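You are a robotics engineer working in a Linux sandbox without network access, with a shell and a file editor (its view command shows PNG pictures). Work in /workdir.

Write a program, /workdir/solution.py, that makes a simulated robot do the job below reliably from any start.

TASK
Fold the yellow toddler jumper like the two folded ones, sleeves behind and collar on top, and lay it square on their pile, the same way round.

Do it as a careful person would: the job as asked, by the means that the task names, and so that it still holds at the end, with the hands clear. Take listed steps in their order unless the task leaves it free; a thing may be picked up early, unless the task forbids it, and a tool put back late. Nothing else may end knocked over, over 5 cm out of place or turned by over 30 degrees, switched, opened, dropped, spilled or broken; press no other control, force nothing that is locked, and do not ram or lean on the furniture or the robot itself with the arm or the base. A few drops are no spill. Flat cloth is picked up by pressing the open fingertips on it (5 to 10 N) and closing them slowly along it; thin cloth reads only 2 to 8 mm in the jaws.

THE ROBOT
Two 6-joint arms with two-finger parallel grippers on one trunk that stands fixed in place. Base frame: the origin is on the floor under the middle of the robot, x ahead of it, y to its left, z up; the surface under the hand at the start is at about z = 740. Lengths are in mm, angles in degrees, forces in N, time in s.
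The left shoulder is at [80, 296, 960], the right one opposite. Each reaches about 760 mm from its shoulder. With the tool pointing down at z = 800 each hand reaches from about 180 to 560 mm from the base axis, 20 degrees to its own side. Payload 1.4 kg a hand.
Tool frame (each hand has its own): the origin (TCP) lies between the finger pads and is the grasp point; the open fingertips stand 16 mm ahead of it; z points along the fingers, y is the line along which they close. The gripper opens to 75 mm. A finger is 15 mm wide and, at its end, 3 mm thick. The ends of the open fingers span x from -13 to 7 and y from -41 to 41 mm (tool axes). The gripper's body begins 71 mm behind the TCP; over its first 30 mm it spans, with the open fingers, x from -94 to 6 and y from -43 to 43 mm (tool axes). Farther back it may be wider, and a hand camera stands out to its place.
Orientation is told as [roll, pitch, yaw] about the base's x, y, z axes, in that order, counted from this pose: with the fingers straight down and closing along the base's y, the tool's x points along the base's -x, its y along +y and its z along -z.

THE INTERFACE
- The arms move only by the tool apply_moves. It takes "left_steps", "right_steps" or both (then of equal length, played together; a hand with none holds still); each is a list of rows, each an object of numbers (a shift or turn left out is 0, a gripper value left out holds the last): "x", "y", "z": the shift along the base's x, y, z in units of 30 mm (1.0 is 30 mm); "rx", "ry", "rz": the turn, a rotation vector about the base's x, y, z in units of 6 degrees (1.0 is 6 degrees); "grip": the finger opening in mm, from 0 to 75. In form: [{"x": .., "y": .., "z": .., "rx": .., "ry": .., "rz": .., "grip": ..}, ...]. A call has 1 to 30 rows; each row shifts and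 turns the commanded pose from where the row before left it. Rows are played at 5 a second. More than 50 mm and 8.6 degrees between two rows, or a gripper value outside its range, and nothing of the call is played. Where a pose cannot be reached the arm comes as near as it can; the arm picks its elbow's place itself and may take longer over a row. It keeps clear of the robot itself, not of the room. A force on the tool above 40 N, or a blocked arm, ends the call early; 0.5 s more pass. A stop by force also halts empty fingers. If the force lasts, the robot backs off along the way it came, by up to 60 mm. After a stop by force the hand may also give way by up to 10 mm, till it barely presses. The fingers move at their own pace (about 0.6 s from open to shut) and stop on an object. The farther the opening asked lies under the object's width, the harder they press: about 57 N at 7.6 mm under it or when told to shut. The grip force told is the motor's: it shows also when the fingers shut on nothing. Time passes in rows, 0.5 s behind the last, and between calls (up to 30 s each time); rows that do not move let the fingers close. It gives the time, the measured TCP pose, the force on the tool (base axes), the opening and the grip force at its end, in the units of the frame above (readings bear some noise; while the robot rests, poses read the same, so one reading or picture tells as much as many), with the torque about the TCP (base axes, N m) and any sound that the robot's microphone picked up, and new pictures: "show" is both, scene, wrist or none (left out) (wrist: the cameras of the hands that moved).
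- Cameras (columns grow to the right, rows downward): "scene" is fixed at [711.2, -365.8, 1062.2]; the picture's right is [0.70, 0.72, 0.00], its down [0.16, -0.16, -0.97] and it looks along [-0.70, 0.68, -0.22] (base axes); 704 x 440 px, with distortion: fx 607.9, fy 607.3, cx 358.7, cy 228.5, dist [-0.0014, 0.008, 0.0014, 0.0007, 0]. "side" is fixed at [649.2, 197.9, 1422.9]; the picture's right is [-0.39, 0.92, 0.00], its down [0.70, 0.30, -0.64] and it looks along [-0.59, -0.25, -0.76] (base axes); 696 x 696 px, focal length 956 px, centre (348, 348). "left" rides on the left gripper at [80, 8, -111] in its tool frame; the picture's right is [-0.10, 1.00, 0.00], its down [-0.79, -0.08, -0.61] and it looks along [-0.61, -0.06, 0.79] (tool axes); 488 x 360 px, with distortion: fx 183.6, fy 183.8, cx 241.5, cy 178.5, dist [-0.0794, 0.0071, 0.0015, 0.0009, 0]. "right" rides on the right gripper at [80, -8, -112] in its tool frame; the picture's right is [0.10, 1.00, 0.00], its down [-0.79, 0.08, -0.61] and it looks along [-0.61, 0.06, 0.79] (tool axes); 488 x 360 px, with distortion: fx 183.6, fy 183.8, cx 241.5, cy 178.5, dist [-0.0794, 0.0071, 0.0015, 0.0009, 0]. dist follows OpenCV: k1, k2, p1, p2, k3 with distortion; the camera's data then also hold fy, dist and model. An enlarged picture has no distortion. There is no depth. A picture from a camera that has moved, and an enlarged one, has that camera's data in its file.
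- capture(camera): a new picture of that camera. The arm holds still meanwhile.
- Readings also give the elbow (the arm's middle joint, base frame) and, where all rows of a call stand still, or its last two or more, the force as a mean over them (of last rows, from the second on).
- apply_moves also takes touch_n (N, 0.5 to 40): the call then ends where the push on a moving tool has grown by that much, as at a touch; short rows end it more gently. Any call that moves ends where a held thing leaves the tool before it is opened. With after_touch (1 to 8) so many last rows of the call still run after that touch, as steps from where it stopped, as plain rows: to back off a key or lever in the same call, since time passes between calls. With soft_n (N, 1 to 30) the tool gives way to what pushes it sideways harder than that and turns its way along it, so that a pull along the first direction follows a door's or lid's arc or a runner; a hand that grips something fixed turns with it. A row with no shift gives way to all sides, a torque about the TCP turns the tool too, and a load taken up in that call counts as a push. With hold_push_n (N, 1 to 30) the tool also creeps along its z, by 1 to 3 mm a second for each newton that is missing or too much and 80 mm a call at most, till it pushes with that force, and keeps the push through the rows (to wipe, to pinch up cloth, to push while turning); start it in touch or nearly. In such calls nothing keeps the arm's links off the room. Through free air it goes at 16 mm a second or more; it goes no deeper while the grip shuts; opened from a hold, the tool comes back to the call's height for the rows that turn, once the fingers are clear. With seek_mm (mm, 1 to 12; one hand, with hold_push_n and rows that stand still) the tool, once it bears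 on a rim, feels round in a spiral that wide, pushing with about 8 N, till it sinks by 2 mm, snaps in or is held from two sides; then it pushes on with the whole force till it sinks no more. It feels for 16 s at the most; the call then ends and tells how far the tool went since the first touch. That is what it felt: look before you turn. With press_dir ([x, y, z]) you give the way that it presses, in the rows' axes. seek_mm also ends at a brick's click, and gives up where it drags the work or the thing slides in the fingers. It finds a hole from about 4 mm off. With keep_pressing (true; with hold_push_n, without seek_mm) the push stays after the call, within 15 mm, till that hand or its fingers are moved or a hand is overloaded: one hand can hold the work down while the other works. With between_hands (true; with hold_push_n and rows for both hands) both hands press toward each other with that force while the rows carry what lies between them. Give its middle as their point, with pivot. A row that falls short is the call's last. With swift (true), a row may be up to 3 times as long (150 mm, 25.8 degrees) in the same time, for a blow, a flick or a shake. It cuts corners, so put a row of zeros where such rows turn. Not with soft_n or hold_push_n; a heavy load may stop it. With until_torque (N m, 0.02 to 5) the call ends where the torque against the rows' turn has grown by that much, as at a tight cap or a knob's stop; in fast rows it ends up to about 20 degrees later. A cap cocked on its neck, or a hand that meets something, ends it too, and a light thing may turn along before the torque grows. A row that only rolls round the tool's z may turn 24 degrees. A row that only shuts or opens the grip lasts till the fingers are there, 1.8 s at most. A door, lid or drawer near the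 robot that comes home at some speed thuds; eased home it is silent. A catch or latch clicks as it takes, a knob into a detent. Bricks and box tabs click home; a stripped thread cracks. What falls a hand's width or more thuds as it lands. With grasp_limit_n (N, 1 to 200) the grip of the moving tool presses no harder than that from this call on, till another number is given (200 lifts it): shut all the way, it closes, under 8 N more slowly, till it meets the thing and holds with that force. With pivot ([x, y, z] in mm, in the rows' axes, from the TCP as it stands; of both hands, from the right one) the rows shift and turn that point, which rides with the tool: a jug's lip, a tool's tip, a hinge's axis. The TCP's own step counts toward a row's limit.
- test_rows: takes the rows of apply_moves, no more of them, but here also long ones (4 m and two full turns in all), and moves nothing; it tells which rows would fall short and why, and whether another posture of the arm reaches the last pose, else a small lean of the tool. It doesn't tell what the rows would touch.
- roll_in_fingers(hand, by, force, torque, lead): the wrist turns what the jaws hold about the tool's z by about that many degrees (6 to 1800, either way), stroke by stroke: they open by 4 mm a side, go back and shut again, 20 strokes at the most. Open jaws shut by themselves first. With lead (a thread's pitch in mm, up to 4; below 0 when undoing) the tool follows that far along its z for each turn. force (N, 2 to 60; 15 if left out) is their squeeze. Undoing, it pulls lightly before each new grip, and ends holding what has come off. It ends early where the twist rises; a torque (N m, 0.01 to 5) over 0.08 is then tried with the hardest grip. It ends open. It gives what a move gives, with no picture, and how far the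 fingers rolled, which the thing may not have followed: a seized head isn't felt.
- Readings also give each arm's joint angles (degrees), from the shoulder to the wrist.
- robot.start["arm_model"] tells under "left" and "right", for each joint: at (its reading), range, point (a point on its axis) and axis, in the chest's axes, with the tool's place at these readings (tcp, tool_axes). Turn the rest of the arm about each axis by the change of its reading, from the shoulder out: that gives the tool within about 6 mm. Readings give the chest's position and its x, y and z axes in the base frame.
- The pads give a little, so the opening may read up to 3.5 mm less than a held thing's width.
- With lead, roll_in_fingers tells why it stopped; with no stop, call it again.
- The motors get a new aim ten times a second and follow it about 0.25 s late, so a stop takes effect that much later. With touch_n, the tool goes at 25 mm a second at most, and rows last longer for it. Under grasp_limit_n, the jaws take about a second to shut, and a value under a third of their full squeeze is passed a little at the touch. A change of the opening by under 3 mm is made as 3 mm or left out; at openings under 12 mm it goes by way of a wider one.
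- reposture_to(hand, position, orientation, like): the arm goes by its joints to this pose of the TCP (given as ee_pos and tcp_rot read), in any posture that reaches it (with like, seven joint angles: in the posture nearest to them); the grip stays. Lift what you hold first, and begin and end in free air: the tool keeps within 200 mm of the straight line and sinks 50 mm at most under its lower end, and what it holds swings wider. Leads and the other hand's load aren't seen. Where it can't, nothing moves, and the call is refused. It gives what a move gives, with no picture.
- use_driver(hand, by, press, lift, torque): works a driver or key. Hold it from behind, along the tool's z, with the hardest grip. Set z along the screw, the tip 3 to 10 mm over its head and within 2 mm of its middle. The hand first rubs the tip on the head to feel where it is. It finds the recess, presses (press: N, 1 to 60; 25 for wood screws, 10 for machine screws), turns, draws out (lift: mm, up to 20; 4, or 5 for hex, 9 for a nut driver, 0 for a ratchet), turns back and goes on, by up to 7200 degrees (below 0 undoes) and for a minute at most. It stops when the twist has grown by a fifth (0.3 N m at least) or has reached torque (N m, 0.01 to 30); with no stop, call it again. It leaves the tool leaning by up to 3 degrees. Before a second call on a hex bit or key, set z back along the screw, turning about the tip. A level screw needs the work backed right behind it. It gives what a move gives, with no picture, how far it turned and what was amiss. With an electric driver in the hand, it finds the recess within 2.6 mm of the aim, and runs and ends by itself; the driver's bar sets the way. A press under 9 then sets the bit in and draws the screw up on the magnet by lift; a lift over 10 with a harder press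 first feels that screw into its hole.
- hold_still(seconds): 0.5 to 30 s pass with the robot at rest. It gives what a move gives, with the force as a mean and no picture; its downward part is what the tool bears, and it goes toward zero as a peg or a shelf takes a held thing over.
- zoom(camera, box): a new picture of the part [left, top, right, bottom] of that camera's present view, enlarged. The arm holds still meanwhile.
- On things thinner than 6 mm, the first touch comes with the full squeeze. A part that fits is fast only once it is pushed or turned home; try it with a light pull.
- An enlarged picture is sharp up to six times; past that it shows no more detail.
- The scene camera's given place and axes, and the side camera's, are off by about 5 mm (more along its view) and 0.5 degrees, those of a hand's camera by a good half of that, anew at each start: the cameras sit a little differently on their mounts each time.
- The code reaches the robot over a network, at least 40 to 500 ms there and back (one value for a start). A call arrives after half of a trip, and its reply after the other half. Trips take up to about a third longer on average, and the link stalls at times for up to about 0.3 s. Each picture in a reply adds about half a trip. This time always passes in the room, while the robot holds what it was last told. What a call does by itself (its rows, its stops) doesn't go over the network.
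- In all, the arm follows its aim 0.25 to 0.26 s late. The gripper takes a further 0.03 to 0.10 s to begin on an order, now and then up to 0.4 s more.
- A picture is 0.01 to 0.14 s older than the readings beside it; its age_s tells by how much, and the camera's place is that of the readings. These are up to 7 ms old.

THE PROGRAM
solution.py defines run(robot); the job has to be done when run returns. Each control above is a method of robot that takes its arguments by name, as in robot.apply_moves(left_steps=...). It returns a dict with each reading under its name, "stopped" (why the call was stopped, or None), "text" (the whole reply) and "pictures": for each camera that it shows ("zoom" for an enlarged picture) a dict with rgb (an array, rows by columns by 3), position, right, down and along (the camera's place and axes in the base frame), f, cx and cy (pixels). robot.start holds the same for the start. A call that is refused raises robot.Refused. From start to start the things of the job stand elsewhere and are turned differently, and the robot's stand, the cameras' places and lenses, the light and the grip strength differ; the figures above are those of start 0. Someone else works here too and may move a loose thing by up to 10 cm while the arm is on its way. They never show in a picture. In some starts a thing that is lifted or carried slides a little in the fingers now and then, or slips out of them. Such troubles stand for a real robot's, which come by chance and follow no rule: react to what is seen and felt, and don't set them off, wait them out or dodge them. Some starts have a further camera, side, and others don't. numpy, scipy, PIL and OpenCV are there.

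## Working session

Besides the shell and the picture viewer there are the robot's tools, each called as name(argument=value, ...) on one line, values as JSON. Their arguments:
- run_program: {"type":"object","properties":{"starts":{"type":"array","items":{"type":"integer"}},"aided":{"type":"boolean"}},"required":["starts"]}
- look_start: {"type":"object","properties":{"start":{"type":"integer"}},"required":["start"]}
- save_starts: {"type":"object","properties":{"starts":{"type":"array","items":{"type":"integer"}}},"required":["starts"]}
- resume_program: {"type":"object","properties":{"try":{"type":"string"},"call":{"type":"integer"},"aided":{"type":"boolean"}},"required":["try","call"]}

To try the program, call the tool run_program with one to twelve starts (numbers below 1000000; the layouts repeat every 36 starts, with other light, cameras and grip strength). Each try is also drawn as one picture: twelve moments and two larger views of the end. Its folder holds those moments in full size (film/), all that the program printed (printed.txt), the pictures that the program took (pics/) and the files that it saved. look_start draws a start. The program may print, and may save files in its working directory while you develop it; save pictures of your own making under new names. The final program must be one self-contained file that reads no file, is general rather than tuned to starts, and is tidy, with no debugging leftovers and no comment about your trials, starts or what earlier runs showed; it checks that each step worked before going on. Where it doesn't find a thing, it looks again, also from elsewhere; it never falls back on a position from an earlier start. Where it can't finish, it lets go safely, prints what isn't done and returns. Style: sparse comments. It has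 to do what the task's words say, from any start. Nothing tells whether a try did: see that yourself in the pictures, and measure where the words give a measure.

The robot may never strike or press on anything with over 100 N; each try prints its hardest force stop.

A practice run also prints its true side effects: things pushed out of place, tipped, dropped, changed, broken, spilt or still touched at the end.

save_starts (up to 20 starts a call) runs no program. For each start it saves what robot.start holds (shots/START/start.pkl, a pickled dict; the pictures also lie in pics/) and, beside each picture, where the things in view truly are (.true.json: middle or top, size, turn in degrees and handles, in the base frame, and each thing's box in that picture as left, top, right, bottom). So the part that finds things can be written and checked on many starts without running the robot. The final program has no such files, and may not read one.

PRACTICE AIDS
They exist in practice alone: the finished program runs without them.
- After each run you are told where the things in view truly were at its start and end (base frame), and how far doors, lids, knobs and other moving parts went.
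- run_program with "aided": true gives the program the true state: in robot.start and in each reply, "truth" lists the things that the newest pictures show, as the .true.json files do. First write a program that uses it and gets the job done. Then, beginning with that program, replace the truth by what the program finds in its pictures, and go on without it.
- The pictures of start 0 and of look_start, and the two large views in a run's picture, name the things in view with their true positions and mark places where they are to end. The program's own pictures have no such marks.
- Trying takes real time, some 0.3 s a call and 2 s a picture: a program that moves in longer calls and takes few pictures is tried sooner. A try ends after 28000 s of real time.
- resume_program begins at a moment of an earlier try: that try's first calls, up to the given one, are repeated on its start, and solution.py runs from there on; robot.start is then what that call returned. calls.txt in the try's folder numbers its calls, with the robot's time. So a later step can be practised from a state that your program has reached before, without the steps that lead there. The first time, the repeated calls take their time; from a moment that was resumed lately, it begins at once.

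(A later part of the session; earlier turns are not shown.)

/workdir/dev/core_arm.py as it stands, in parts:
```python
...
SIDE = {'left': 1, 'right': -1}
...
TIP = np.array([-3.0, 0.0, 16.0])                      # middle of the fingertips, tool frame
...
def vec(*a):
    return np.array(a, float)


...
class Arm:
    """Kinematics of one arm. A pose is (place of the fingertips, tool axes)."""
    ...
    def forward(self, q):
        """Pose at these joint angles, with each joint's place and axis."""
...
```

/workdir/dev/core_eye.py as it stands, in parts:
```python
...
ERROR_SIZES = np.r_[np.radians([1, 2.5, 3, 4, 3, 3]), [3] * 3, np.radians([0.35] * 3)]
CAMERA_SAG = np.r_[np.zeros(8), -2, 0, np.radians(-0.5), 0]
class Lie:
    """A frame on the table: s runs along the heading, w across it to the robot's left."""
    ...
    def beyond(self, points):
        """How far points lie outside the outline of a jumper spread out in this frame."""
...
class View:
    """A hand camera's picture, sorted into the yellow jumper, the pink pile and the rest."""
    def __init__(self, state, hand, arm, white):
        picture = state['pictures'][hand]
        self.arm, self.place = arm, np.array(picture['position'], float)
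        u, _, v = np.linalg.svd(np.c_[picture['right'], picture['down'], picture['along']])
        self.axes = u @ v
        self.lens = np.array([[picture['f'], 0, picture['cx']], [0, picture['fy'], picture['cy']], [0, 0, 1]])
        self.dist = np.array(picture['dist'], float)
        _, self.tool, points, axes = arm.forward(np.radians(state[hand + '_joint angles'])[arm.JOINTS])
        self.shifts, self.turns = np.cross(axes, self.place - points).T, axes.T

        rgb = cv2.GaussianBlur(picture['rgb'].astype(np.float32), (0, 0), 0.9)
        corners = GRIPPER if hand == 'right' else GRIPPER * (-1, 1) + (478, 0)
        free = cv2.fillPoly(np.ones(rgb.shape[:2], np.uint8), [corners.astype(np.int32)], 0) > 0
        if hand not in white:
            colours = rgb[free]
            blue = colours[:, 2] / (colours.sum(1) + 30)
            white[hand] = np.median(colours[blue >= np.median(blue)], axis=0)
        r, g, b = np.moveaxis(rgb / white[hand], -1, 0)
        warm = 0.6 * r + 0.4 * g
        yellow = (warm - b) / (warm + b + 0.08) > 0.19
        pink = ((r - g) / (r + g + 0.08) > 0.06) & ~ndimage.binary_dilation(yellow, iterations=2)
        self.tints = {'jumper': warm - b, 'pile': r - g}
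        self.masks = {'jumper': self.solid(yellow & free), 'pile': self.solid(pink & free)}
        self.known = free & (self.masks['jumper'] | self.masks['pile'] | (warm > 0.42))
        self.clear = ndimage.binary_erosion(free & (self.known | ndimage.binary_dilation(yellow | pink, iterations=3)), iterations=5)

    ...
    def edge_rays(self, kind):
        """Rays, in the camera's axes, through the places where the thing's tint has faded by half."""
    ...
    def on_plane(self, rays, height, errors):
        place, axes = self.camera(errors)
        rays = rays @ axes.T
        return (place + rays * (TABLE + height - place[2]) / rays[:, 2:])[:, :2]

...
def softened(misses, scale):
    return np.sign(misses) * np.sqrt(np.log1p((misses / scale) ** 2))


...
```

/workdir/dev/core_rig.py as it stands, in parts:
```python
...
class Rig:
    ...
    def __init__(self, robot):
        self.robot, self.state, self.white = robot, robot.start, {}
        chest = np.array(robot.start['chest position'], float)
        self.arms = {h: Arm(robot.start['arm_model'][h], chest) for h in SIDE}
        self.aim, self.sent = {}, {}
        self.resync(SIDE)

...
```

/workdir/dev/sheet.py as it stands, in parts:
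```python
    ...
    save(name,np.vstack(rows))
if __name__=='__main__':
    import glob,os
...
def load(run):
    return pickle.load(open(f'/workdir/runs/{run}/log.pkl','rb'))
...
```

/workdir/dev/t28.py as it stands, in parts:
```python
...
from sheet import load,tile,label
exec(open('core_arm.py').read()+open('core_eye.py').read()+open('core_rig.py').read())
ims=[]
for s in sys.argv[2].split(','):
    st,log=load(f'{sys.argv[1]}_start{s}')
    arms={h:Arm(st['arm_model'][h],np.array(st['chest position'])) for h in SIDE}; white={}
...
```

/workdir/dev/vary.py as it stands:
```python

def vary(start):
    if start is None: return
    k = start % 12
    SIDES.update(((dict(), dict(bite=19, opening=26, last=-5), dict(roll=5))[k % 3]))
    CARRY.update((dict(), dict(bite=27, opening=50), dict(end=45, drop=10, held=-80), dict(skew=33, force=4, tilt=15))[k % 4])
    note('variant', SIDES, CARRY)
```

View /workdir/v/a.png

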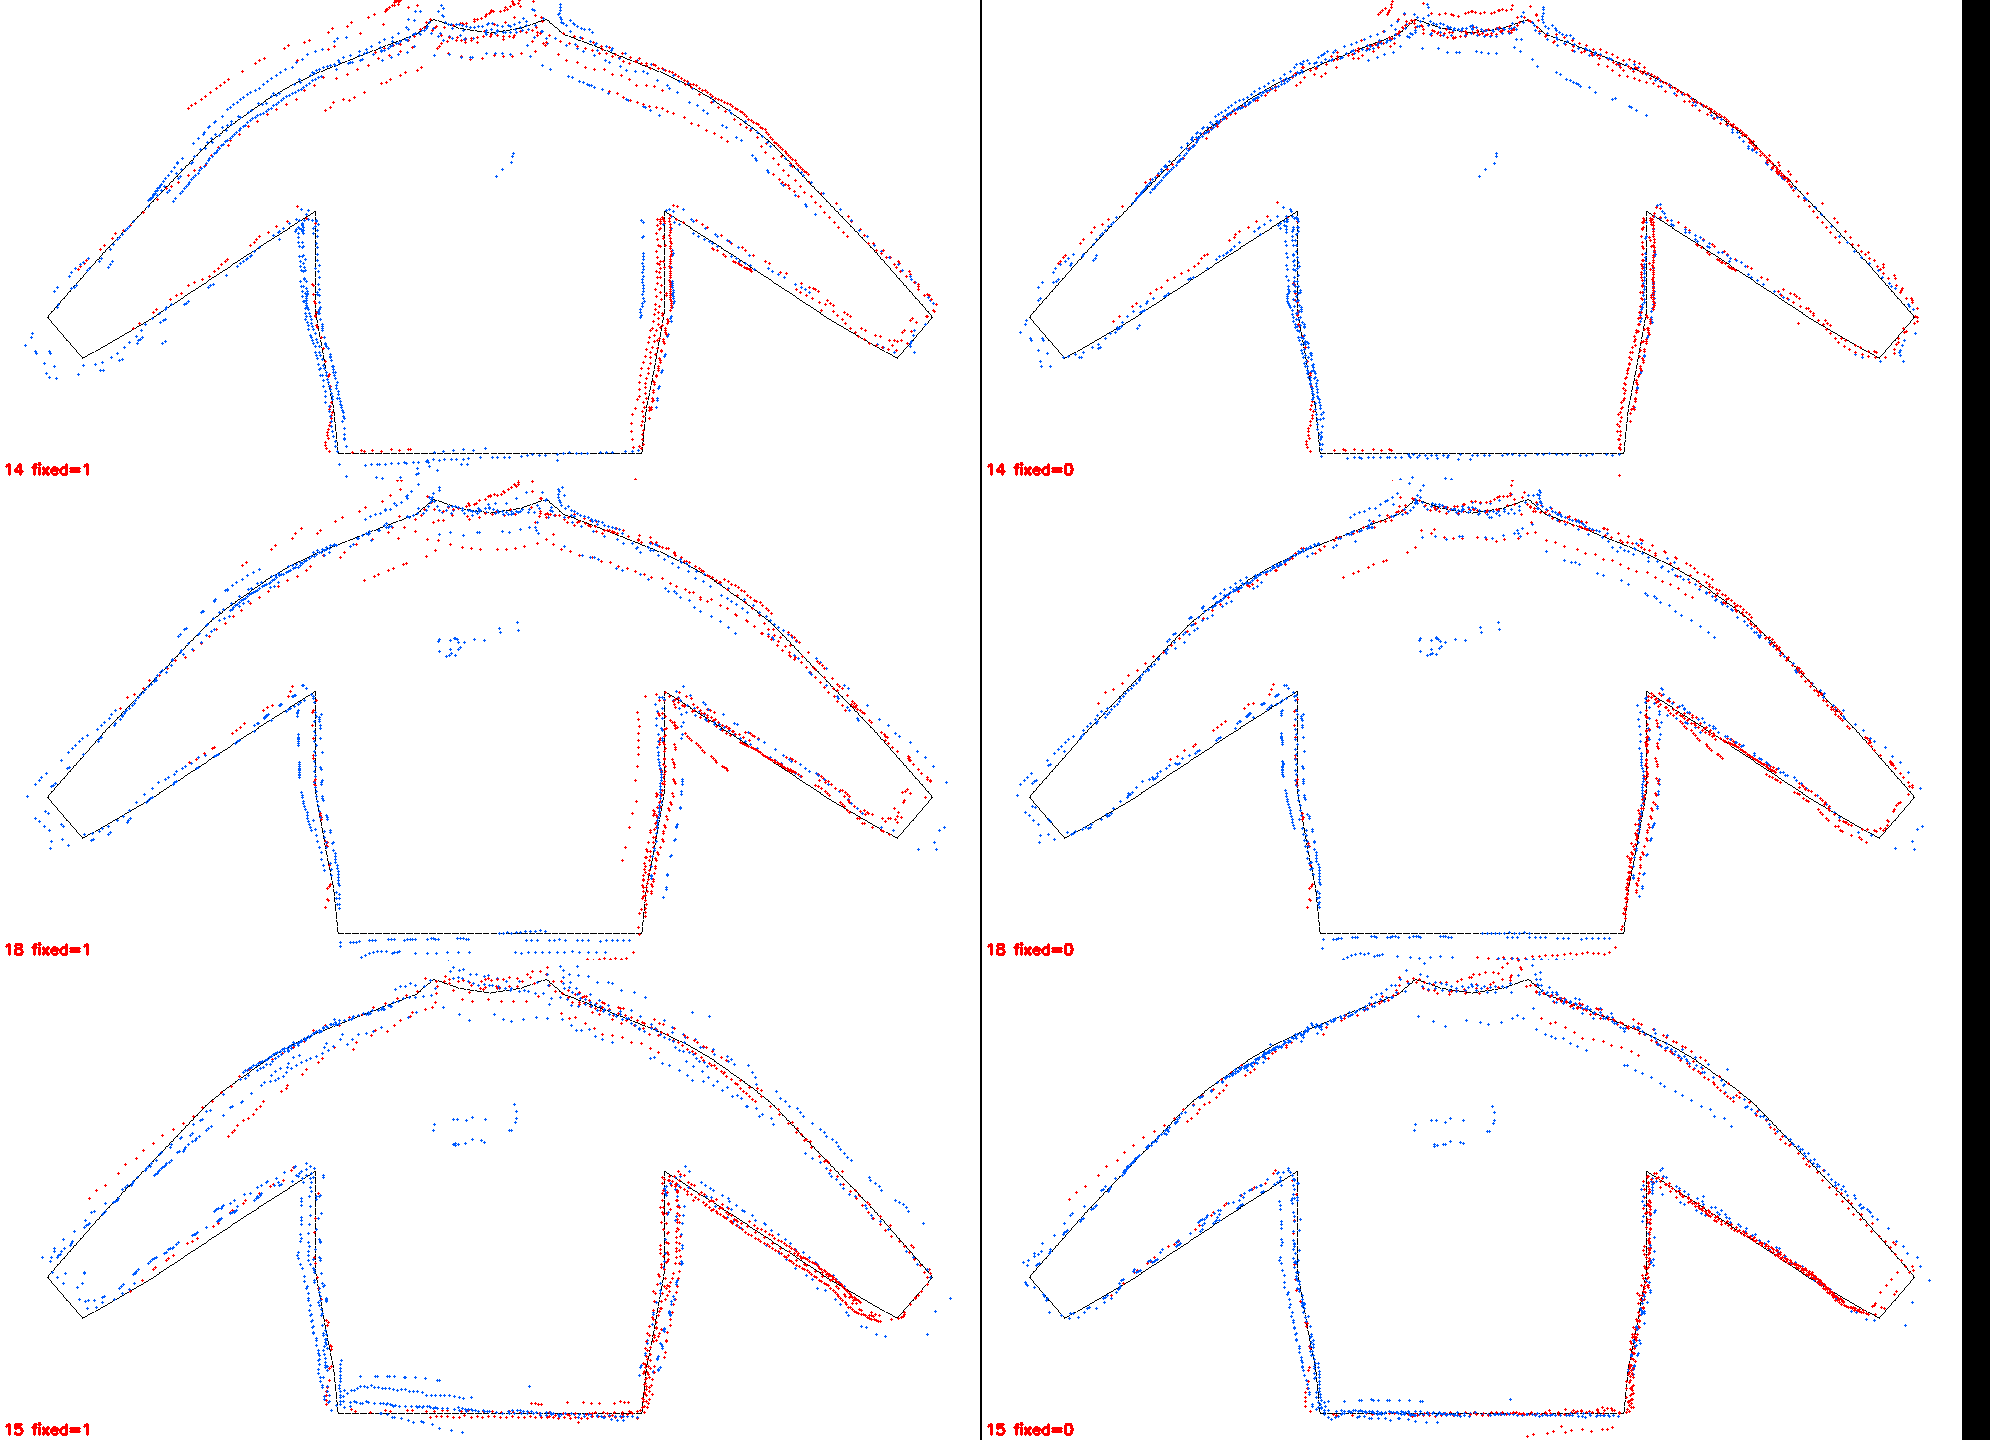

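```bash
cd /workdir/dev && cat > t29.py <<'E'
import sys,pickle
from sheet import load
from multiprocessing import Pool
exec(open('core_arm.py').read()+open('core_eye.py').read()+open('core_rig.py').read())
def comp(arm,q):
    tip,R,points,axes=arm.forward(q); J=np.cross(axes,tip-R@TIP-points).T
    return np.vstack([-np.linalg.solve(J[:,:3],J[:,3:]),np.eye(3)])
def one(s):
    st,log=load(f'{sys.argv[1]}_start{s}')
    arms={h:Arm(st['arm_model'][h],np.array(st['chest position'])) for h in SIDE}; white={}
    V=[(i,h,View(r,h,arms[h],white),np.radians(r[h+'_joint angles'])[Arm.JOINTS]) for i,(t,r,e) in enumerate(log[:9],1) for h in SIDE if h in r['pictures'] and i not in (3,4)]
    rays=[v.edge_rays('jumper') for i,h,v,q in V]; C=[comp(arms[h],q) for i,h,v,q in V]
    truth=[t for t in st['truth'] if t['name'].startswith('yellow')][0]; out=[]
    L0=vec(truth['neck'][0]+3,truth['neck'][1],180)
    r=np.radians
    for name,size in (('const',np.r_[ERROR_SIZES,[0]*6]),('const+shift',np.r_[ERROR_SIZES,8,8,5,0,0,0]),('comp+shift',np.r_[r([.3,.3,.3,.3,.3,.3]),ERROR_SIZES[6:],8,8,5,r([3,3,3])]),('all',np.r_[ERROR_SIZES,8,8,5,r([3,3,3])])):
        def pts(p):
            E=dict(zip(SIDE,p[3:].reshape(2,-1)*size)); P=[]
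            for (i,h,v,q),ry,c in zip(V,rays,C):
                e=E[h]; P.append(v.on_plane(ry,4-e[14],e[:12]+CAMERA_SAG+np.r_[c@e[15:],np.zeros(6)])+e[12:14])
            return np.vstack(P)
        cost=lambda p,sc:np.r_[0.5*softened(Lie(*p[:3]).beyond(pts(p)),sc),p[3:]]
        p=np.r_[L0,np.zeros(36)]
        for sc in (25,10,4,2): p=least_squares(cost,p,args=(sc,),max_nfev=15).x
        E=p[3:].reshape(2,-1)*size
        out.append('%s %-12s %s cost %.0f miss %.2f %s'%(s,name,(p[:3]-L0).round(1),(cost(p,2)**2).sum(),np.median(abs(Lie(*p[:3]).beyond(pts(p)))),[np.r_[np.degrees(e[:6]),e[12:15],np.degrees(e[15:])].round(1).tolist() for e in E]))
    return '\n'.join(out)
if __name__=='__main__':
    with Pool(2) as P: print('\n'.join(P.map(one,sys.argv[2].split(','))))
E
OMP_NUM_THREADS=1 python3 t29.py 025 14,18,15,12,23,17 | tr -d ','
```

```text
14 const        [  0.  -22.6  -2.7] cost 167 miss 0.77 [[2.4 -0.1 -0.5 -2.6 -0.8 1.3 0.0 0.0 0.0 -0.0 -0.0 -0.0] [-2.6 1.4 -1.5 4.5 -1.0 0.1 0.0 0.0 0.0 0.0 0.0 0.0]]
14 const+shift  [ 2.2 -7.1 -0.6] cost 141 miss 0.58 [[0.9 0.5 -0.9 -3.2 -0.9 1.9 -11.9 3.7 2.4 0.0 0.0 -0.0] [-0.5 1.3 -1.7 4.8 -1.1 0.1 11.9 -3.7 -2.3 0.0 0.0 0.0]]
14 comp+shift   [-0.5 -2.9 -0.7] cost 287 miss 0.98 [[0.4 -0.2 -0.5 -1.0 -0.6 -0.0 -6.0 -0.3 -1.0 -1.8 -0.4 1.2] [0.3 0.8 0.7 1.7 -0.1 -0.0 6.0 0.3 8.4 -0.2 -0.4 0.5]]
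14 all          [-0.2 -9.3 -0.8] cost 103 miss 0.54 [[1.2 0.5 -0.9 -3.3 -2.2 1.2 -12.3 5.5 1.4 0.1 1.4 1.4] [-0.3 1.1 -0.8 4.8 -1.1 -1.8 12.3 -5.5 1.1 -1.8 -0.1 1.9]]
18 const        [  1.  -18.5  -2. ] cost 224 miss 0.79 [[3.1 0.1 -0.5 -3.6 1.5 1.4 0.0 -0.0 -0.0 -0.0 -0.0 0.0] [-2.5 0.6 -0.3 1.8 -1.4 -3.0 0.0 0.0 0.0 0.0 0.0 0.0]]
18 const+shift  [ 4.8 -2.2  0.1] cost 205 miss 0.66 [[1.3 0.5 -0.8 -3.8 1.4 1.6 -11.8 1.1 1.3 0.0 0.0 -0.0] [-0.5 0.0 -0.4 2.4 -1.4 -3.2 11.8 -1.1 -4.7 0.0 0.0 0.0]]
18 comp+shift   [-0.3  1.7 -0. ] cost 265 miss 0.91 [[0.3 -0.3 -0.6 -1.2 -0.3 -0.1 -7.7 -0.1 -5.2 -2.0 1.6 1.7] [0.3 0.5 0.8 1.3 -0.6 -0.1 7.7 0.1 5.5 -2.0 -1.3 -2.6]]
18 all          [ 0.7 -5.7 -0.4] cost 146 miss 0.55 [[1.3 0.2 -0.8 -3.3 -0.7 -2.1 -11.6 3.2 -1.7 -0.1 2.4 4.1] [-0.4 -0.2 0.7 2.6 -1.6 -2.4 11.6 -3.2 -0.0 -2.4 0.0 -0.3]]
15 const        [ 7.7 15.9  1.9] cost 179 miss 0.60 [[-0.9 -0.0 -0.3 1.4 1.3 1.3 -0.0 -0.0 0.0 -0.0 0.0 0.0] [1.8 0.4 -1.1 -2.0 0.7 -2.4 0.0 0.0 0.0 0.0 0.0 0.0]]
15 const+shift  [5.8 4.8 0.8] cost 173 miss 0.58 [[0.0 -0.1 -0.2 1.5 1.4 1.1 6.1 -1.4 0.1 0.0 -0.0 -0.0] [0.6 0.4 -1.1 -2.0 0.7 -2.4 -6.1 1.4 0.4 0.0 0.0 0.0]]
15 comp+shift   [4.4 1.1 0.5] cost 206 miss 0.70 [[0.1 -0.0 0.2 0.7 0.3 -0.0 5.5 -0.5 1.1 0.2 1.2 1.5] [0.2 -0.3 -0.7 -1.0 0.2 -0.1 -5.5 0.5 -2.2 -1.6 0.3 -1.9]]
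15 all          [4.6 4.3 0.7] cost 154 miss 0.54 [[0.2 -0.1 -0.2 1.5 1.1 -0.1 5.6 -0.4 -0.8 0.1 0.4 1.4] [0.8 0.0 -0.3 -1.9 0.6 -4.5 -5.6 0.4 1.9 -1.3 0.2 2.3]]
12 const        [-0.3 26.4  2.2] cost 327 miss 0.97 [[-1.4 -0.1 0.2 2.3 2.4 -0.8 -0.0 0.0 -0.0 0.0 0.0 0.0] [2.2 -1.9 4.1 -8.7 -1.9 0.9 0.0 0.0 0.0 0.0 0.0 0.0]]
12 const+shift  [ 1.3 10.2  0.6] cost 311 miss 0.92 [[0.3 -0.2 0.2 2.4 2.3 -0.8 8.9 1.6 -0.5 0.0 0.0 0.0] [0.8 -0.8 4.5 -10.1 -1.8 1.1 -8.9 -1.6 11.2 0.0 0.0 0.0]]
12 comp+shift   [ 3.1 -0.3  0. ] cost 503 miss 1.19 [[0.5 0.3 0.5 1.0 0.7 -0.1 11.4 -0.5 1.8 0.9 1.5 0.1] [0.7 -1.1 -1.0 -1.5 0.0 0.0 -11.4 0.5 0.1 -3.3 -0.3 1.7]]
12 all          [ 1.7 14.9  0.9] cost 269 miss 0.89 [[0.1 0.0 0.2 2.0 2.9 -3.9 7.0 2.2 1.1 0.6 -0.4 2.9] [0.6 -0.9 3.4 -8.8 -4.6 -4.2 -7.0 -2.2 8.6 0.7 3.5 6.1]]
23 const        [ -3.3 -18.8  -2.3] cost 201 miss 0.68 [[2.8 0.2 -1.1 -1.5 0.0 -1.9 -0.0 0.0 -0.0 0.0 -0.0 -0.0] [-2.6 0.9 -0.4 3.2 -2.6 -4.8 0.0 0.0 0.0 0.0 0.0 0.0]]
23 const+shift  [-1.3 -3.  -0.2] cost 185 miss 0.65 [[1.1 0.5 -1.1 -1.8 0.1 -1.6 -11.4 0.1 1.4 0.0 -0.0 -0.0] [-0.7 0.5 -0.4 3.6 -2.5 -4.9 11.4 -0.1 -2.8 0.0 0.0 0.0]]
23 comp+shift   [-0.1 -1.3 -0.3] cost 274 miss 0.88 [[0.3 -0.3 -0.5 -0.6 -0.4 -0.1 -6.3 -2.8 -2.6 -1.6 0.5 -1.8] [0.2 0.3 0.4 1.0 -0.5 -0.1 6.3 2.8 1.3 1.3 -1.2 -4.1]]
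23 all          [-3.6 -4.7 -0.5] cost 155 miss 0.67 [[0.9 0.2 -1.2 -1.4 -1.5 -3.5 -11.5 1.4 -1.1 -0.6 1.8 2.2] [-0.8 0.2 0.4 3.7 -3.4 -4.3 11.5 -1.4 -1.7 -1.6 0.8 -0.0]]
17 const        [-0.3  1.2  0. ] cost 174 miss 0.66 [[0.3 0.1 -0.0 0.4 0.4 1.9 -0.0 0.0 -0.0 -0.0 0.0 0.0] [-0.0 -0.0 -0.1 0.1 -1.4 -3.2 0.0 0.0 0.0 0.0 0.0 0.0]]
17 const+shift  [-0.3  1.9  0.1] cost 173 miss 0.65 [[0.3 0.3 0.0 0.1 0.4 1.9 -0.6 0.4 2.2 -0.0 -0.0 0.0] [0.1 -0.1 -0.1 0.2 -1.4 -3.2 0.6 -0.4 -1.1 0.0 0.0 0.0]]
17 comp+shift   [-0.4  1.5  0.2] cost 181 miss 0.62 [[0.2 0.2 0.2 0.3 -0.2 -0.0 -0.3 -0.3 1.8 -0.3 0.7 2.2] [0.2 -0.0 -0.0 0.1 -0.6 -0.1 0.3 0.3 -0.1 0.0 -0.9 -3.3]]
17 all          [-3.   1.3  0.1] cost 153 miss 0.67 [[0.1 -0.1 0.3 0.8 -1.3 -1.9 0.4 2.5 -0.6 -1.0 1.7 4.2] [0.0 -0.2 0.1 0.5 -2.2 -3.1 -0.4 -2.5 -1.7 -0.9 0.8 0.1]]
```

```bash
cd /workdir/dev && ls && cat build.sh && wc -l core_*.py job.py devwrap.py vary.py && cat core_arm.py
```

```text
build.sh
cal3.pkl
cal4.py
cal5.py
cal6.pkl
cal6.py
cal7.py
calib2.py
calib3.py
calib_an.py
clear.py
core_arm.py
core_eye.py
core_eye_012.py
core_eye_018.py
core_rig.py
core_rig_018.py
crop.py
design.py
devproxy.py
devwrap.py
dry.py
e1.py
e2.py
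e3.py
e4.py
e5.py
e6.py
e7.py
ecommon.py
fake.py
fakeres.py
job.py
job_012.py
job_014.py
job_016.py
job_017.py
job_018.py
kin.py
lib0.py
lib1.py
look.py
old_core_rig.py
pv.py
res.sh
sheet.py
sol_018.py
state.py
states
t1.py
t10.py
t11.py
t12.py
t13.py
t14.py
t15.py
t16.py
t17.py
t18.py
t19.py
t2.py
t20.py
t21.py
t22.py
t23.py
t24.py
t25.py
t26.py
t27.py
t28.py
t29.py
t3.py
t4.py
t5.py
t6.py
t7.py
t8.py
t9.py
tops.py
tv.py
vary.py
views.pkl
views6.pkl
vis.py
x1.py
x2.py
x3.py
x4.py
x5.py
xtail.py
#!/bin/sh
cd /workdir/dev; cat core_arm.py core_eye.py core_rig.py job.py devwrap.py vary.py > ../solution.py
  120 core_arm.py
  169 core_eye.py
  154 core_eye_012.py
  168 core_eye_018.py
  119 core_rig.py
  124 core_rig_018.py
  329 job.py
   91 devwrap.py
    7 vary.py
 1281 total
from contextlib import suppress

import numpy as np
import cv2
from scipy import ndimage
from scipy.optimize import least_squares
from scipy.spatial import cKDTree
from scipy.spatial.transform import Rotation

SIDE = {'left': 1, 'right': -1}
X, Y, Z = np.eye(3)
TIP = np.array([-3.0, 0.0, 16.0])                      # middle of the fingertips, tool frame
STIFFNESS = np.array([80, 80, 80, 10, 10, 10]) * 1e3   # joints, N mm per radian


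def vec(*a):
    return np.array(a, float)


def unit(v):
    return v / np.linalg.norm(v)


def expm(v):
    return cv2.Rodrigues(np.asarray(v, float))[0]


def logm(R):
    return Rotation.from_matrix(R).as_rotvec()


def turn(axis, degrees):
    return expm(np.radians(degrees) * unit(np.asarray(axis, float)))


def rpy(roll, pitch, yaw):
    return turn(Z, yaw) @ turn(Y, pitch) @ turn(X, roll) @ np.diag([-1.0, 1.0, -1.0])


class Arm:
    """Kinematics of one arm. A pose is (place of the fingertips, tool axes)."""
    JOINTS = [0, 1, 3, 4, 5, 6]

    def __init__(self, model, chest):
        pick = lambda key: np.array(model[key], float)[self.JOINTS]
        self.q0, self.limits = np.radians(pick('at')), np.radians(pick('range'))
        self.points = pick('point') + chest
        self.axes = np.array([unit(a) for a in pick('axis')])
        u, _, v = np.linalg.svd(np.array(model['tool_axes']).T)
        self.R0 = u @ v
        self.tip0 = np.array(model['tcp']) + chest + self.R0 @ TIP
        base, shoulder, elbow, bend, swing, roll = self.points
        wrist = roll + self.axes[5] * ((swing - roll) @ self.axes[5])
        self.wrist = self.R0.T @ (wrist - self.tip0)
        self.shoulder = complex(np.hypot(*(shoulder - base)[:2]), (shoulder - base)[2])
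        self.links = np.linalg.norm([elbow - shoulder, bend - elbow, wrist - bend], axis=1)
        self.errors = np.zeros(12)    # of the joints, of the camera's place and of its axes
        self.angles0 = self.angles(self.tip0, self.R0)
        self.signs = np.sign(self.angles(*self.forward(self.q0 + 0.01)[:2]) - self.angles0)

    def forward(self, q):
        """Pose at these joint angles, with each joint's place and axis."""
        R, t, points, axes = np.eye(3), np.zeros(3), [], []
        for p, a, dq in zip(self.points, self.axes, q - self.q0):
            points.append(R @ p + t)
            axes.append(R @ a)
            E = expm(a * dq)
            R, t = R @ E, R @ (p - E @ p) + t
        return R @ self.tip0 + t, R @ self.R0, np.array(points), np.array(axes)

    def angles(self, tip, R):
        d = tip + R @ self.wrist - self.points[0]
        out = unit(vec(d[0], d[1], 0))
        rise = np.arctan2(R[2, 2], R[:, 2] @ out)
        a, b, c = self.links
        span = complex(d @ out, d[2]) - c * np.exp(1j * rise) - self.shoulder
        cos = (abs(span) ** 2 - a * a - b * b) / (2 * a * b)
        if abs(cos) > 1:
            return None
        elbow = np.arccos(cos)
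        upper = np.angle(span) + np.arctan2(b * np.sin(elbow), a + b * cos)
        normal = np.cos(rise) * Z - np.sin(rise) * out
        return vec(np.arctan2(d[1], d[0]), upper, elbow, upper - elbow - rise,
                   np.arcsin(R[:, 2] @ vec(-out[1], out[0], 0)), np.arctan2(R[:, 1] @ normal, -R[:, 0] @ normal))

    def inverse(self, tip, R):
        """Joint angles for a pose, or None if it lies too far off."""
        angles = self.angles(tip, R)
        return None if angles is None else self.q0 + self.signs * (angles - self.angles0)

    def reaches(self, tip, R):
        out = unit((tip - self.points[0]) * (1, 1, 0))
        low, high = self.limits.T + self.errors[:6]
        return all(q is not None and ((q > low + 0.06) & (q < high - 0.06)).all()
                   for q in (self.inverse(tip + k * out, R) for k in (0, 8)))

    def leaned(self, tip, R, axis=None):
        """The tool axes nearest to R, leaning away from the arm's base, that reach the tip."""
        if axis is None:
            axis = np.cross((tip - self.points[0]) * (1, 1, 0), Z)
        for degrees in range(80):
            lean = turn(axis, degrees) @ R
            if self.reaches(tip, lean):
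                return lean
        raise Failed('a place is out of reach')

    def asked(self, tip, R):
        """The pose to ask for so that the hand truly comes to the one given."""
        q = self.inverse(tip, R)
        return (tip, R) if q is None else self.forward(q - self.errors[:6])[:2]

    def pressing(self, tip, R, force):
        """The pose to ask for so that the soft joints press with this force at the pose given."""
        q = self.inverse(tip, R)
        _, _, points, axes = self.forward(q)
        return self.forward(q + np.cross(axes, tip - points) @ force / STIFFNESS)[:2]


class Failed(Exception):
    pass
```

```bash
cd /workdir/dev && cat core_eye.py
```

```text
TABLE = 740.0
CELL = 2.0
GRID = np.stack(np.meshgrid(np.arange(90, 820, CELL), np.arange(-820, 600, CELL), indexing='ij'), -1)
GRIPPER = np.array([(245, 141), (230, 141), (179, 224), (177, 245), (122, 259), (122, 312), (162, 337), (162, 360),
                    (323, 360), (338, 300), (338, 237), (303, 237), (295, 214)])    # in the right hand's picture
# Half the outline of the spread jumper: distance from the collar's top, distance from the middle line.
OUTLINE = np.array([(7, 0), (3, 26), (-5, 49), (8, 64), (21, 98), (40, 146), (50, 168), (65, 194), (87, 225),
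                    (103, 245), (148, 288), (196, 334), (254, 385), (290, 354), (257, 297), (200, 211), (162, 152),
                    (248, 152), (309, 141), (333, 136), (373, 132), (373, 0)], float)
RIM = np.vstack([np.linspace(a, b, int(np.linalg.norm(b - a)), endpoint=False) for a, b in zip(OUTLINE, OUTLINE[1:])])
RIM_OUT = np.gradient(RIM, axis=0)[:, ::-1] * (-1, 1)
RIM_OUT /= np.linalg.norm(RIM_OUT, axis=1)[:, None]
RIM_TREE = cKDTree(RIM)
ERROR_SIZES = np.r_[np.radians([1, 2.5, 3, 4, 3, 3]), [3] * 3, np.radians([0.35] * 3)]
CAMERA_SAG = np.r_[np.zeros(8), -2, 0, np.radians(-0.5), 0]


class Lie:
    """A frame on the table: s runs along the heading, w across it to the robot's left."""

    def __init__(self, x, y, heading):
        self.numbers, self.origin = vec(x, y, heading), vec(x, y)
        c, s = np.cos(np.radians(heading)), np.sin(np.radians(heading))
        self.axes = np.array([(c, s), np.sign(c) * vec(-s, c)])
        self.heading, self.yaw = heading, (heading + 90) % 180 - 90
        self.lean = -np.r_[self.axes[1], 0]    # turning about this takes a hand's body toward the robot

    def at(self, s, w, height=0.0):
        return np.r_[self.origin + vec(s, w) @ self.axes, TABLE + height]

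    def own(self, points):
        return (points[..., :2] - self.origin) @ self.axes.T

    def beyond(self, points):
        """How far points lie outside the outline of a jumper spread out in this frame."""
        own = self.own(points)
        own[..., 1] = abs(own[..., 1])
        distance, i = RIM_TREE.query(own)
        across = ((own - RIM[i]) * RIM_OUT[i]).sum(-1)
        return np.where(distance < 3, across, distance * np.sign(across))


class View:
    """A hand camera's picture, sorted into the yellow jumper, the pink pile and the rest."""

    def __init__(self, state, hand, arm, white):
        picture = state['pictures'][hand]
        self.arm, self.place = arm, np.array(picture['position'], float)
        u, _, v = np.linalg.svd(np.c_[picture['right'], picture['down'], picture['along']])
        self.axes = u @ v
        self.lens = np.array([[picture['f'], 0, picture['cx']], [0, picture['fy'], picture['cy']], [0, 0, 1]])
        self.dist = np.array(picture['dist'], float)
        _, self.tool, points, axes = arm.forward(np.radians(state[hand + '_joint angles'])[arm.JOINTS])
        self.shifts, self.turns = np.cross(axes, self.place - points).T, axes.T

        rgb = cv2.GaussianBlur(picture['rgb'].astype(np.float32), (0, 0), 0.9)
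        corners = GRIPPER if hand == 'right' else GRIPPER * (-1, 1) + (478, 0)
        free = cv2.fillPoly(np.ones(rgb.shape[:2], np.uint8), [corners.astype(np.int32)], 0) > 0
        if hand not in white:
            colours = rgb[free]
            blue = colours[:, 2] / (colours.sum(1) + 30)
            white[hand] = np.median(colours[blue >= np.median(blue)], axis=0)
        r, g, b = np.moveaxis(rgb / white[hand], -1, 0)
        warm = 0.6 * r + 0.4 * g
        yellow = (warm - b) / (warm + b + 0.08) > 0.19
        pink = ((r - g) / (r + g + 0.08) > 0.06) & ~ndimage.binary_dilation(yellow, iterations=2)
        self.tints = {'jumper': warm - b, 'pile': r - g}
        self.masks = {'jumper': self.solid(yellow & free), 'pile': self.solid(pink & free)}
        self.known = free & (self.masks['jumper'] | self.masks['pile'] | (warm > 0.42))
        self.clear = ndimage.binary_erosion(free & (self.known | ndimage.binary_dilation(yellow | pink, iterations=3)), iterations=5)

    @staticmethod
    def solid(mask):
        """The mask without specks and without the holes that a print leaves."""
        for value, size in ((True, 150), (False, 2500)):
            labels, _ = ndimage.label(mask == value)
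            mask = mask ^ ((labels > 0) & (np.bincount(labels.ravel())[labels] < size))
        return mask

    def camera(self, errors):
        place = self.place + self.shifts @ errors[:6] + self.tool @ errors[6:9]
        return place, expm(self.turns @ errors[:6] + self.tool @ errors[9:]) @ self.axes

    def edge_rays(self, kind):
        """Rays, in the camera's axes, through the places where the thing's tint has faded by half."""
        mask = self.masks[kind]
        pixels = np.argwhere(mask & ~ndimage.binary_erosion(mask) & self.clear)[::4]
        if not len(pixels):
            return np.zeros((0, 3))
        slope = np.dstack(np.gradient(ndimage.gaussian_filter(mask.astype(float), 2)))[tuple(pixels.T)]
        out = -slope / (np.linalg.norm(slope, axis=1, keepdims=True) + 1e-9)
        across = pixels[:, None] + np.linspace(-3, 5, 17)[:, None] * out[:, None]
        tint = ndimage.map_coordinates(self.tints[kind], across.T, order=1, mode='nearest')
        inner, outer = tint[:2].mean(0), tint[-2:].mean(0)
        share = np.clip((tint - outer) / np.maximum(inner - outer, 1e-3), 0, 1).mean(0)
        pixels = pixels + (8.5 * share - 3.25)[:, None] * out
        flat = cv2.undistortPointsIter(pixels[:, None, ::-1].copy(), self.lens, self.dist, None, None, (3, 30, 1e-6))[:, 0]
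        rays = np.c_[flat, np.ones(len(flat))]
        return rays[(rays @ self.axes[2]) / np.linalg.norm(rays, axis=1) < -0.45]

    def on_plane(self, rays, height, errors):
        place, axes = self.camera(errors)
        rays = rays @ axes.T
        return (place + rays * (TABLE + height - place[2]) / rays[:, 2:])[:, :2]

    def sample(self, image, z):
        """The image as seen on the grid at this height, and how steeply each cell is seen."""
        place, axes = self.camera(self.arm.errors)
        rays = np.dstack([GRID - place[:2], np.full(GRID.shape[:2], z - place[2])])
        local = rays @ axes
        flat = local[..., :2] / np.maximum(local[..., 2:], 1)
        r2 = (flat ** 2).sum(-1, keepdims=True)
        pixels = flat * (1 + self.dist[0] * r2 + self.dist[1] * r2 ** 2) * np.diag(self.lens)[:2] + self.lens[:2, 2]
        seen = cv2.remap(image.astype(np.float32), pixels.astype(np.float32), None, cv2.INTER_LINEAR)
        return seen, (r2[..., 0] < 4) * -rays[..., 2] / np.linalg.norm(rays, axis=-1)


def top_view(views, kind, height):
    """The cells of the grid that the thing covers, each judged mostly by the views from right above it."""
    votes = np.zeros(GRID.shape[:2] + (2,))
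    for view in views:
        seen, steep = view.sample(np.dstack([view.masks[kind], view.known]), TABLE + height)
        votes += seen * (steep > 0.3)[..., None] * steep[..., None] ** 10
    labels, count = ndimage.label(ndimage.binary_opening(votes[..., 0] > 0.5 * votes[..., 1] + 1e-9))
    if not count:
        return labels > 0
    return ndimage.binary_fill_holes(labels == 1 + np.bincount(labels.ravel())[1:].argmax())


def rim_of(mask):
    return GRID[mask & ~ndimage.binary_erosion(mask)]


def softened(misses, scale):
    return np.sign(misses) * np.sqrt(np.log1p((misses / scale) ** 2))


def fit_lie(points, lie, scales=(25, 8, 3)):
    for scale in scales:
        lie = Lie(*least_squares(lambda p: softened(Lie(*p).beyond(points), scale), lie.numbers,
                                 x_scale=(1, 1, 0.3), max_nfev=25).x)
    return lie


def calibrate(views, lie, arms):
    """Finds the arms' and cameras' errors from views of the spread jumper, whose outline is known."""
    rays = [view.edge_rays('jumper') for view in views]
    errors_of = lambda p: dict(zip(arms, p[3:].reshape(len(arms), -1) * ERROR_SIZES + CAMERA_SAG))

    def misses(p):
        errors = errors_of(p)
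        return Lie(*p[:3]).beyond(np.vstack([v.on_plane(r, 4, errors[v.arm]) for v, r in zip(views, rays)]))

    def cost(p, scale):
        tips = [arm.forward(arm.q0 + errors[:6])[0] - arm.tip0 for arm, errors in errors_of(p).items()]
        return np.r_[0.5 * softened(misses(p), scale), p[3:], np.ravel(tips) / 4]

    p = np.r_[lie.numbers, np.zeros(12 * len(arms))]
    for scale in (25, 10, 4, 2):
        p = least_squares(cost, p, args=(scale,), max_nfev=10).x
    for arm, errors in errors_of(p).items():
        arm.errors = errors
    return Lie(*p[:3]), np.median(abs(misses(p)))


def edge_points(views, kind='jumper', height=4):
    return np.vstack([view.on_plane(view.edge_rays(kind), height, view.arm.errors) for view in views])
```

```bash
cd /workdir/dev && cat core_rig.py
```

```text
class Stopped(Failed):
    pass


class Dropped(Stopped):
    pass


def between(a, b, k):
    return a[0] + k * (b[0] - a[0]), expm(k * logm(b[1] @ a[1].T)) @ a[1]


def apart(a, b, step, degrees):
    return max(np.linalg.norm(b[0] - a[0]) / step, np.degrees(np.linalg.norm(logm(b[1] @ a[1].T))) / degrees)


def tcp(pose):
    return pose[0] - pose[1] @ TIP, pose[1]


class Rig:
    """Turns fingertip paths into rows and keeps track of what has been commanded."""

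    def __init__(self, robot):
        self.robot, self.state, self.white = robot, robot.start, {}
        chest = np.array(robot.start['chest position'], float)
        self.arms = {h: Arm(robot.start['arm_model'][h], chest) for h in SIDE}
        self.aim, self.sent = {}, {}
        self.resync(SIDE)

    def reading(self, hand):
        R = rpy(*self.state[hand + '_tcp_rot'])
        return np.array(self.state[hand + '_ee_pos'], float) + R @ TIP, R

    def pose(self, hand):
        read = self.reading(hand)
        return between(self.arms[hand].asked(*read), read, 2)

    def resync(self, hands):
        for h in hands:
            self.aim[h], self.sent[h] = self.pose(h), self.reading(h)

    def holds(self, hand):
        return 0.8 < self.state[hand + '_grip_width'] < 20

    def play(self, frames, show=False):
        """Plays frames of ({hand: pose}, opening or None), a row each unless that is too long."""
        rows = {h: [] for h in frames[0][0]}
        for poses, grip in frames:
            asked = {h: self.arms[h].asked(*poses[h]) for h in rows}
            count = int(max(apart(tcp(self.sent[h]), tcp(asked[h]), 48, 8.4) for h in rows)) + 1
            for h in rows:
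                (p, R), (p1, R1) = tcp(self.sent[h]), tcp(asked[h])
                step = np.r_[(p1 - p) / 30, np.degrees(logm(R1 @ R.T)) / 6] / count
                row = dict(zip(('x', 'y', 'z', 'rx', 'ry', 'rz'), map(float, step)))
                rows[h] += [row if grip is None else dict(row, grip=float(grip))] * count
                self.aim[h], self.sent[h] = poses[h], asked[h]
        total = len(next(iter(rows.values())))
        for i in range(0, total, 30):
            options = {h + '_steps': r[i:i + 30] for h, r in rows.items()}
            if show and i + 30 >= total:
                options['show'] = 'wrist'
            self.state = self.robot.apply_moves(**options)
            if self.state['stopped'] or 'out of reach' in self.state['text']:
                self.resync(rows)
                why = self.state['stopped'] or 'out of reach'
                raise (Dropped if 'left the tool' in why else Stopped)(why)

    def move(self, *stations, step=45, grip=None, show=False, lean=None):
        """Leads the hands through stations of {hand: pose}, leaning them where the reach needs it."""
        frames, last = [], self.aim
        for poses in stations:
            count = int(max(apart(last[h], poses[h], step, 7.5) for h in poses)) + 1
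            for i in range(1, count + 1):
                frame = {h: between(last[h], poses[h], i / count) for h in poses}
                frames.append(({h: (p, self.arms[h].leaned(p, R, lean)) for h, (p, R) in frame.items()}, grip))
            last = poses
        self.play(frames, show)

    def look(self, *stations, grip=0, lean=None):
        views = []
        for poses in stations:
            with suppress(Stopped):
                self.move(poses, grip=grip, show=True, lean=lean)
                views += [View(self.state, h, self.arms[h], self.white) for h in poses]
        return views

    def pinch(self, spots, opening, force, lean):
        """Presses the open fingertips on the cloth at {hand: pose}, closes them slowly and lifts a little."""
        def frame(lift, share, sway=0):
            poses = {}
            for h, (p, R) in spots.items():
                lowest = min((R @ vec(x, 0, 0))[2] for x in (-6, 8))
                poses[h] = self.arms[h].pressing(p + (lift - lowest) * Z + sway * R[:, 1], R, -share * force * Z)
            return poses
        self.move(raised(spots, 30), grip=opening, lean=lean)
        self.play([(frame(*a), opening) for a in ((15, 0), (8, 0), (3, 0), (0, 0.25), (0, 0.6), (0, 1))])
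        with suppress(Dropped):
            self.play([(frame(0, 1, (-1) ** i), w) for i, w in enumerate([*np.linspace(opening, 13, 6)[1:], 0, 0, 0, 0])])
        with suppress(Dropped):
            self.play([(frame(*a), 0) for a in ((0, 0.5), (0, 0), (8, 0), (18, 0))])
        return all(self.holds(h) for h in spots)

    def let_go(self, hands, opening, away):
        """Opens the fingers and draws back; the y of away counts toward each hand's own side."""
        self.play([({h: self.aim[h] for h in hands}, opening)] * 2)
        self.move({h: (self.aim[h][0] + away * (1, SIDE[h], 1), self.aim[h][1]) for h in hands}, step=30)


def raised(poses, height):
    return {h: (p + height * Z, R) for h, (p, R) in poses.items()}


def pair(frame, s, w, height, pitch=0, yaw=0, tilt=0):
    """Mirrored poses of both hands; yaw takes their cameras outward, tilt takes their bodies away from the robot."""
    return {h: (frame.at(s, g * w, height), turn(Z, frame.yaw) @ turn(Y, tilt) @ rpy(0, pitch, -g * yaw))
            for h, g in SIDE.items()}
```

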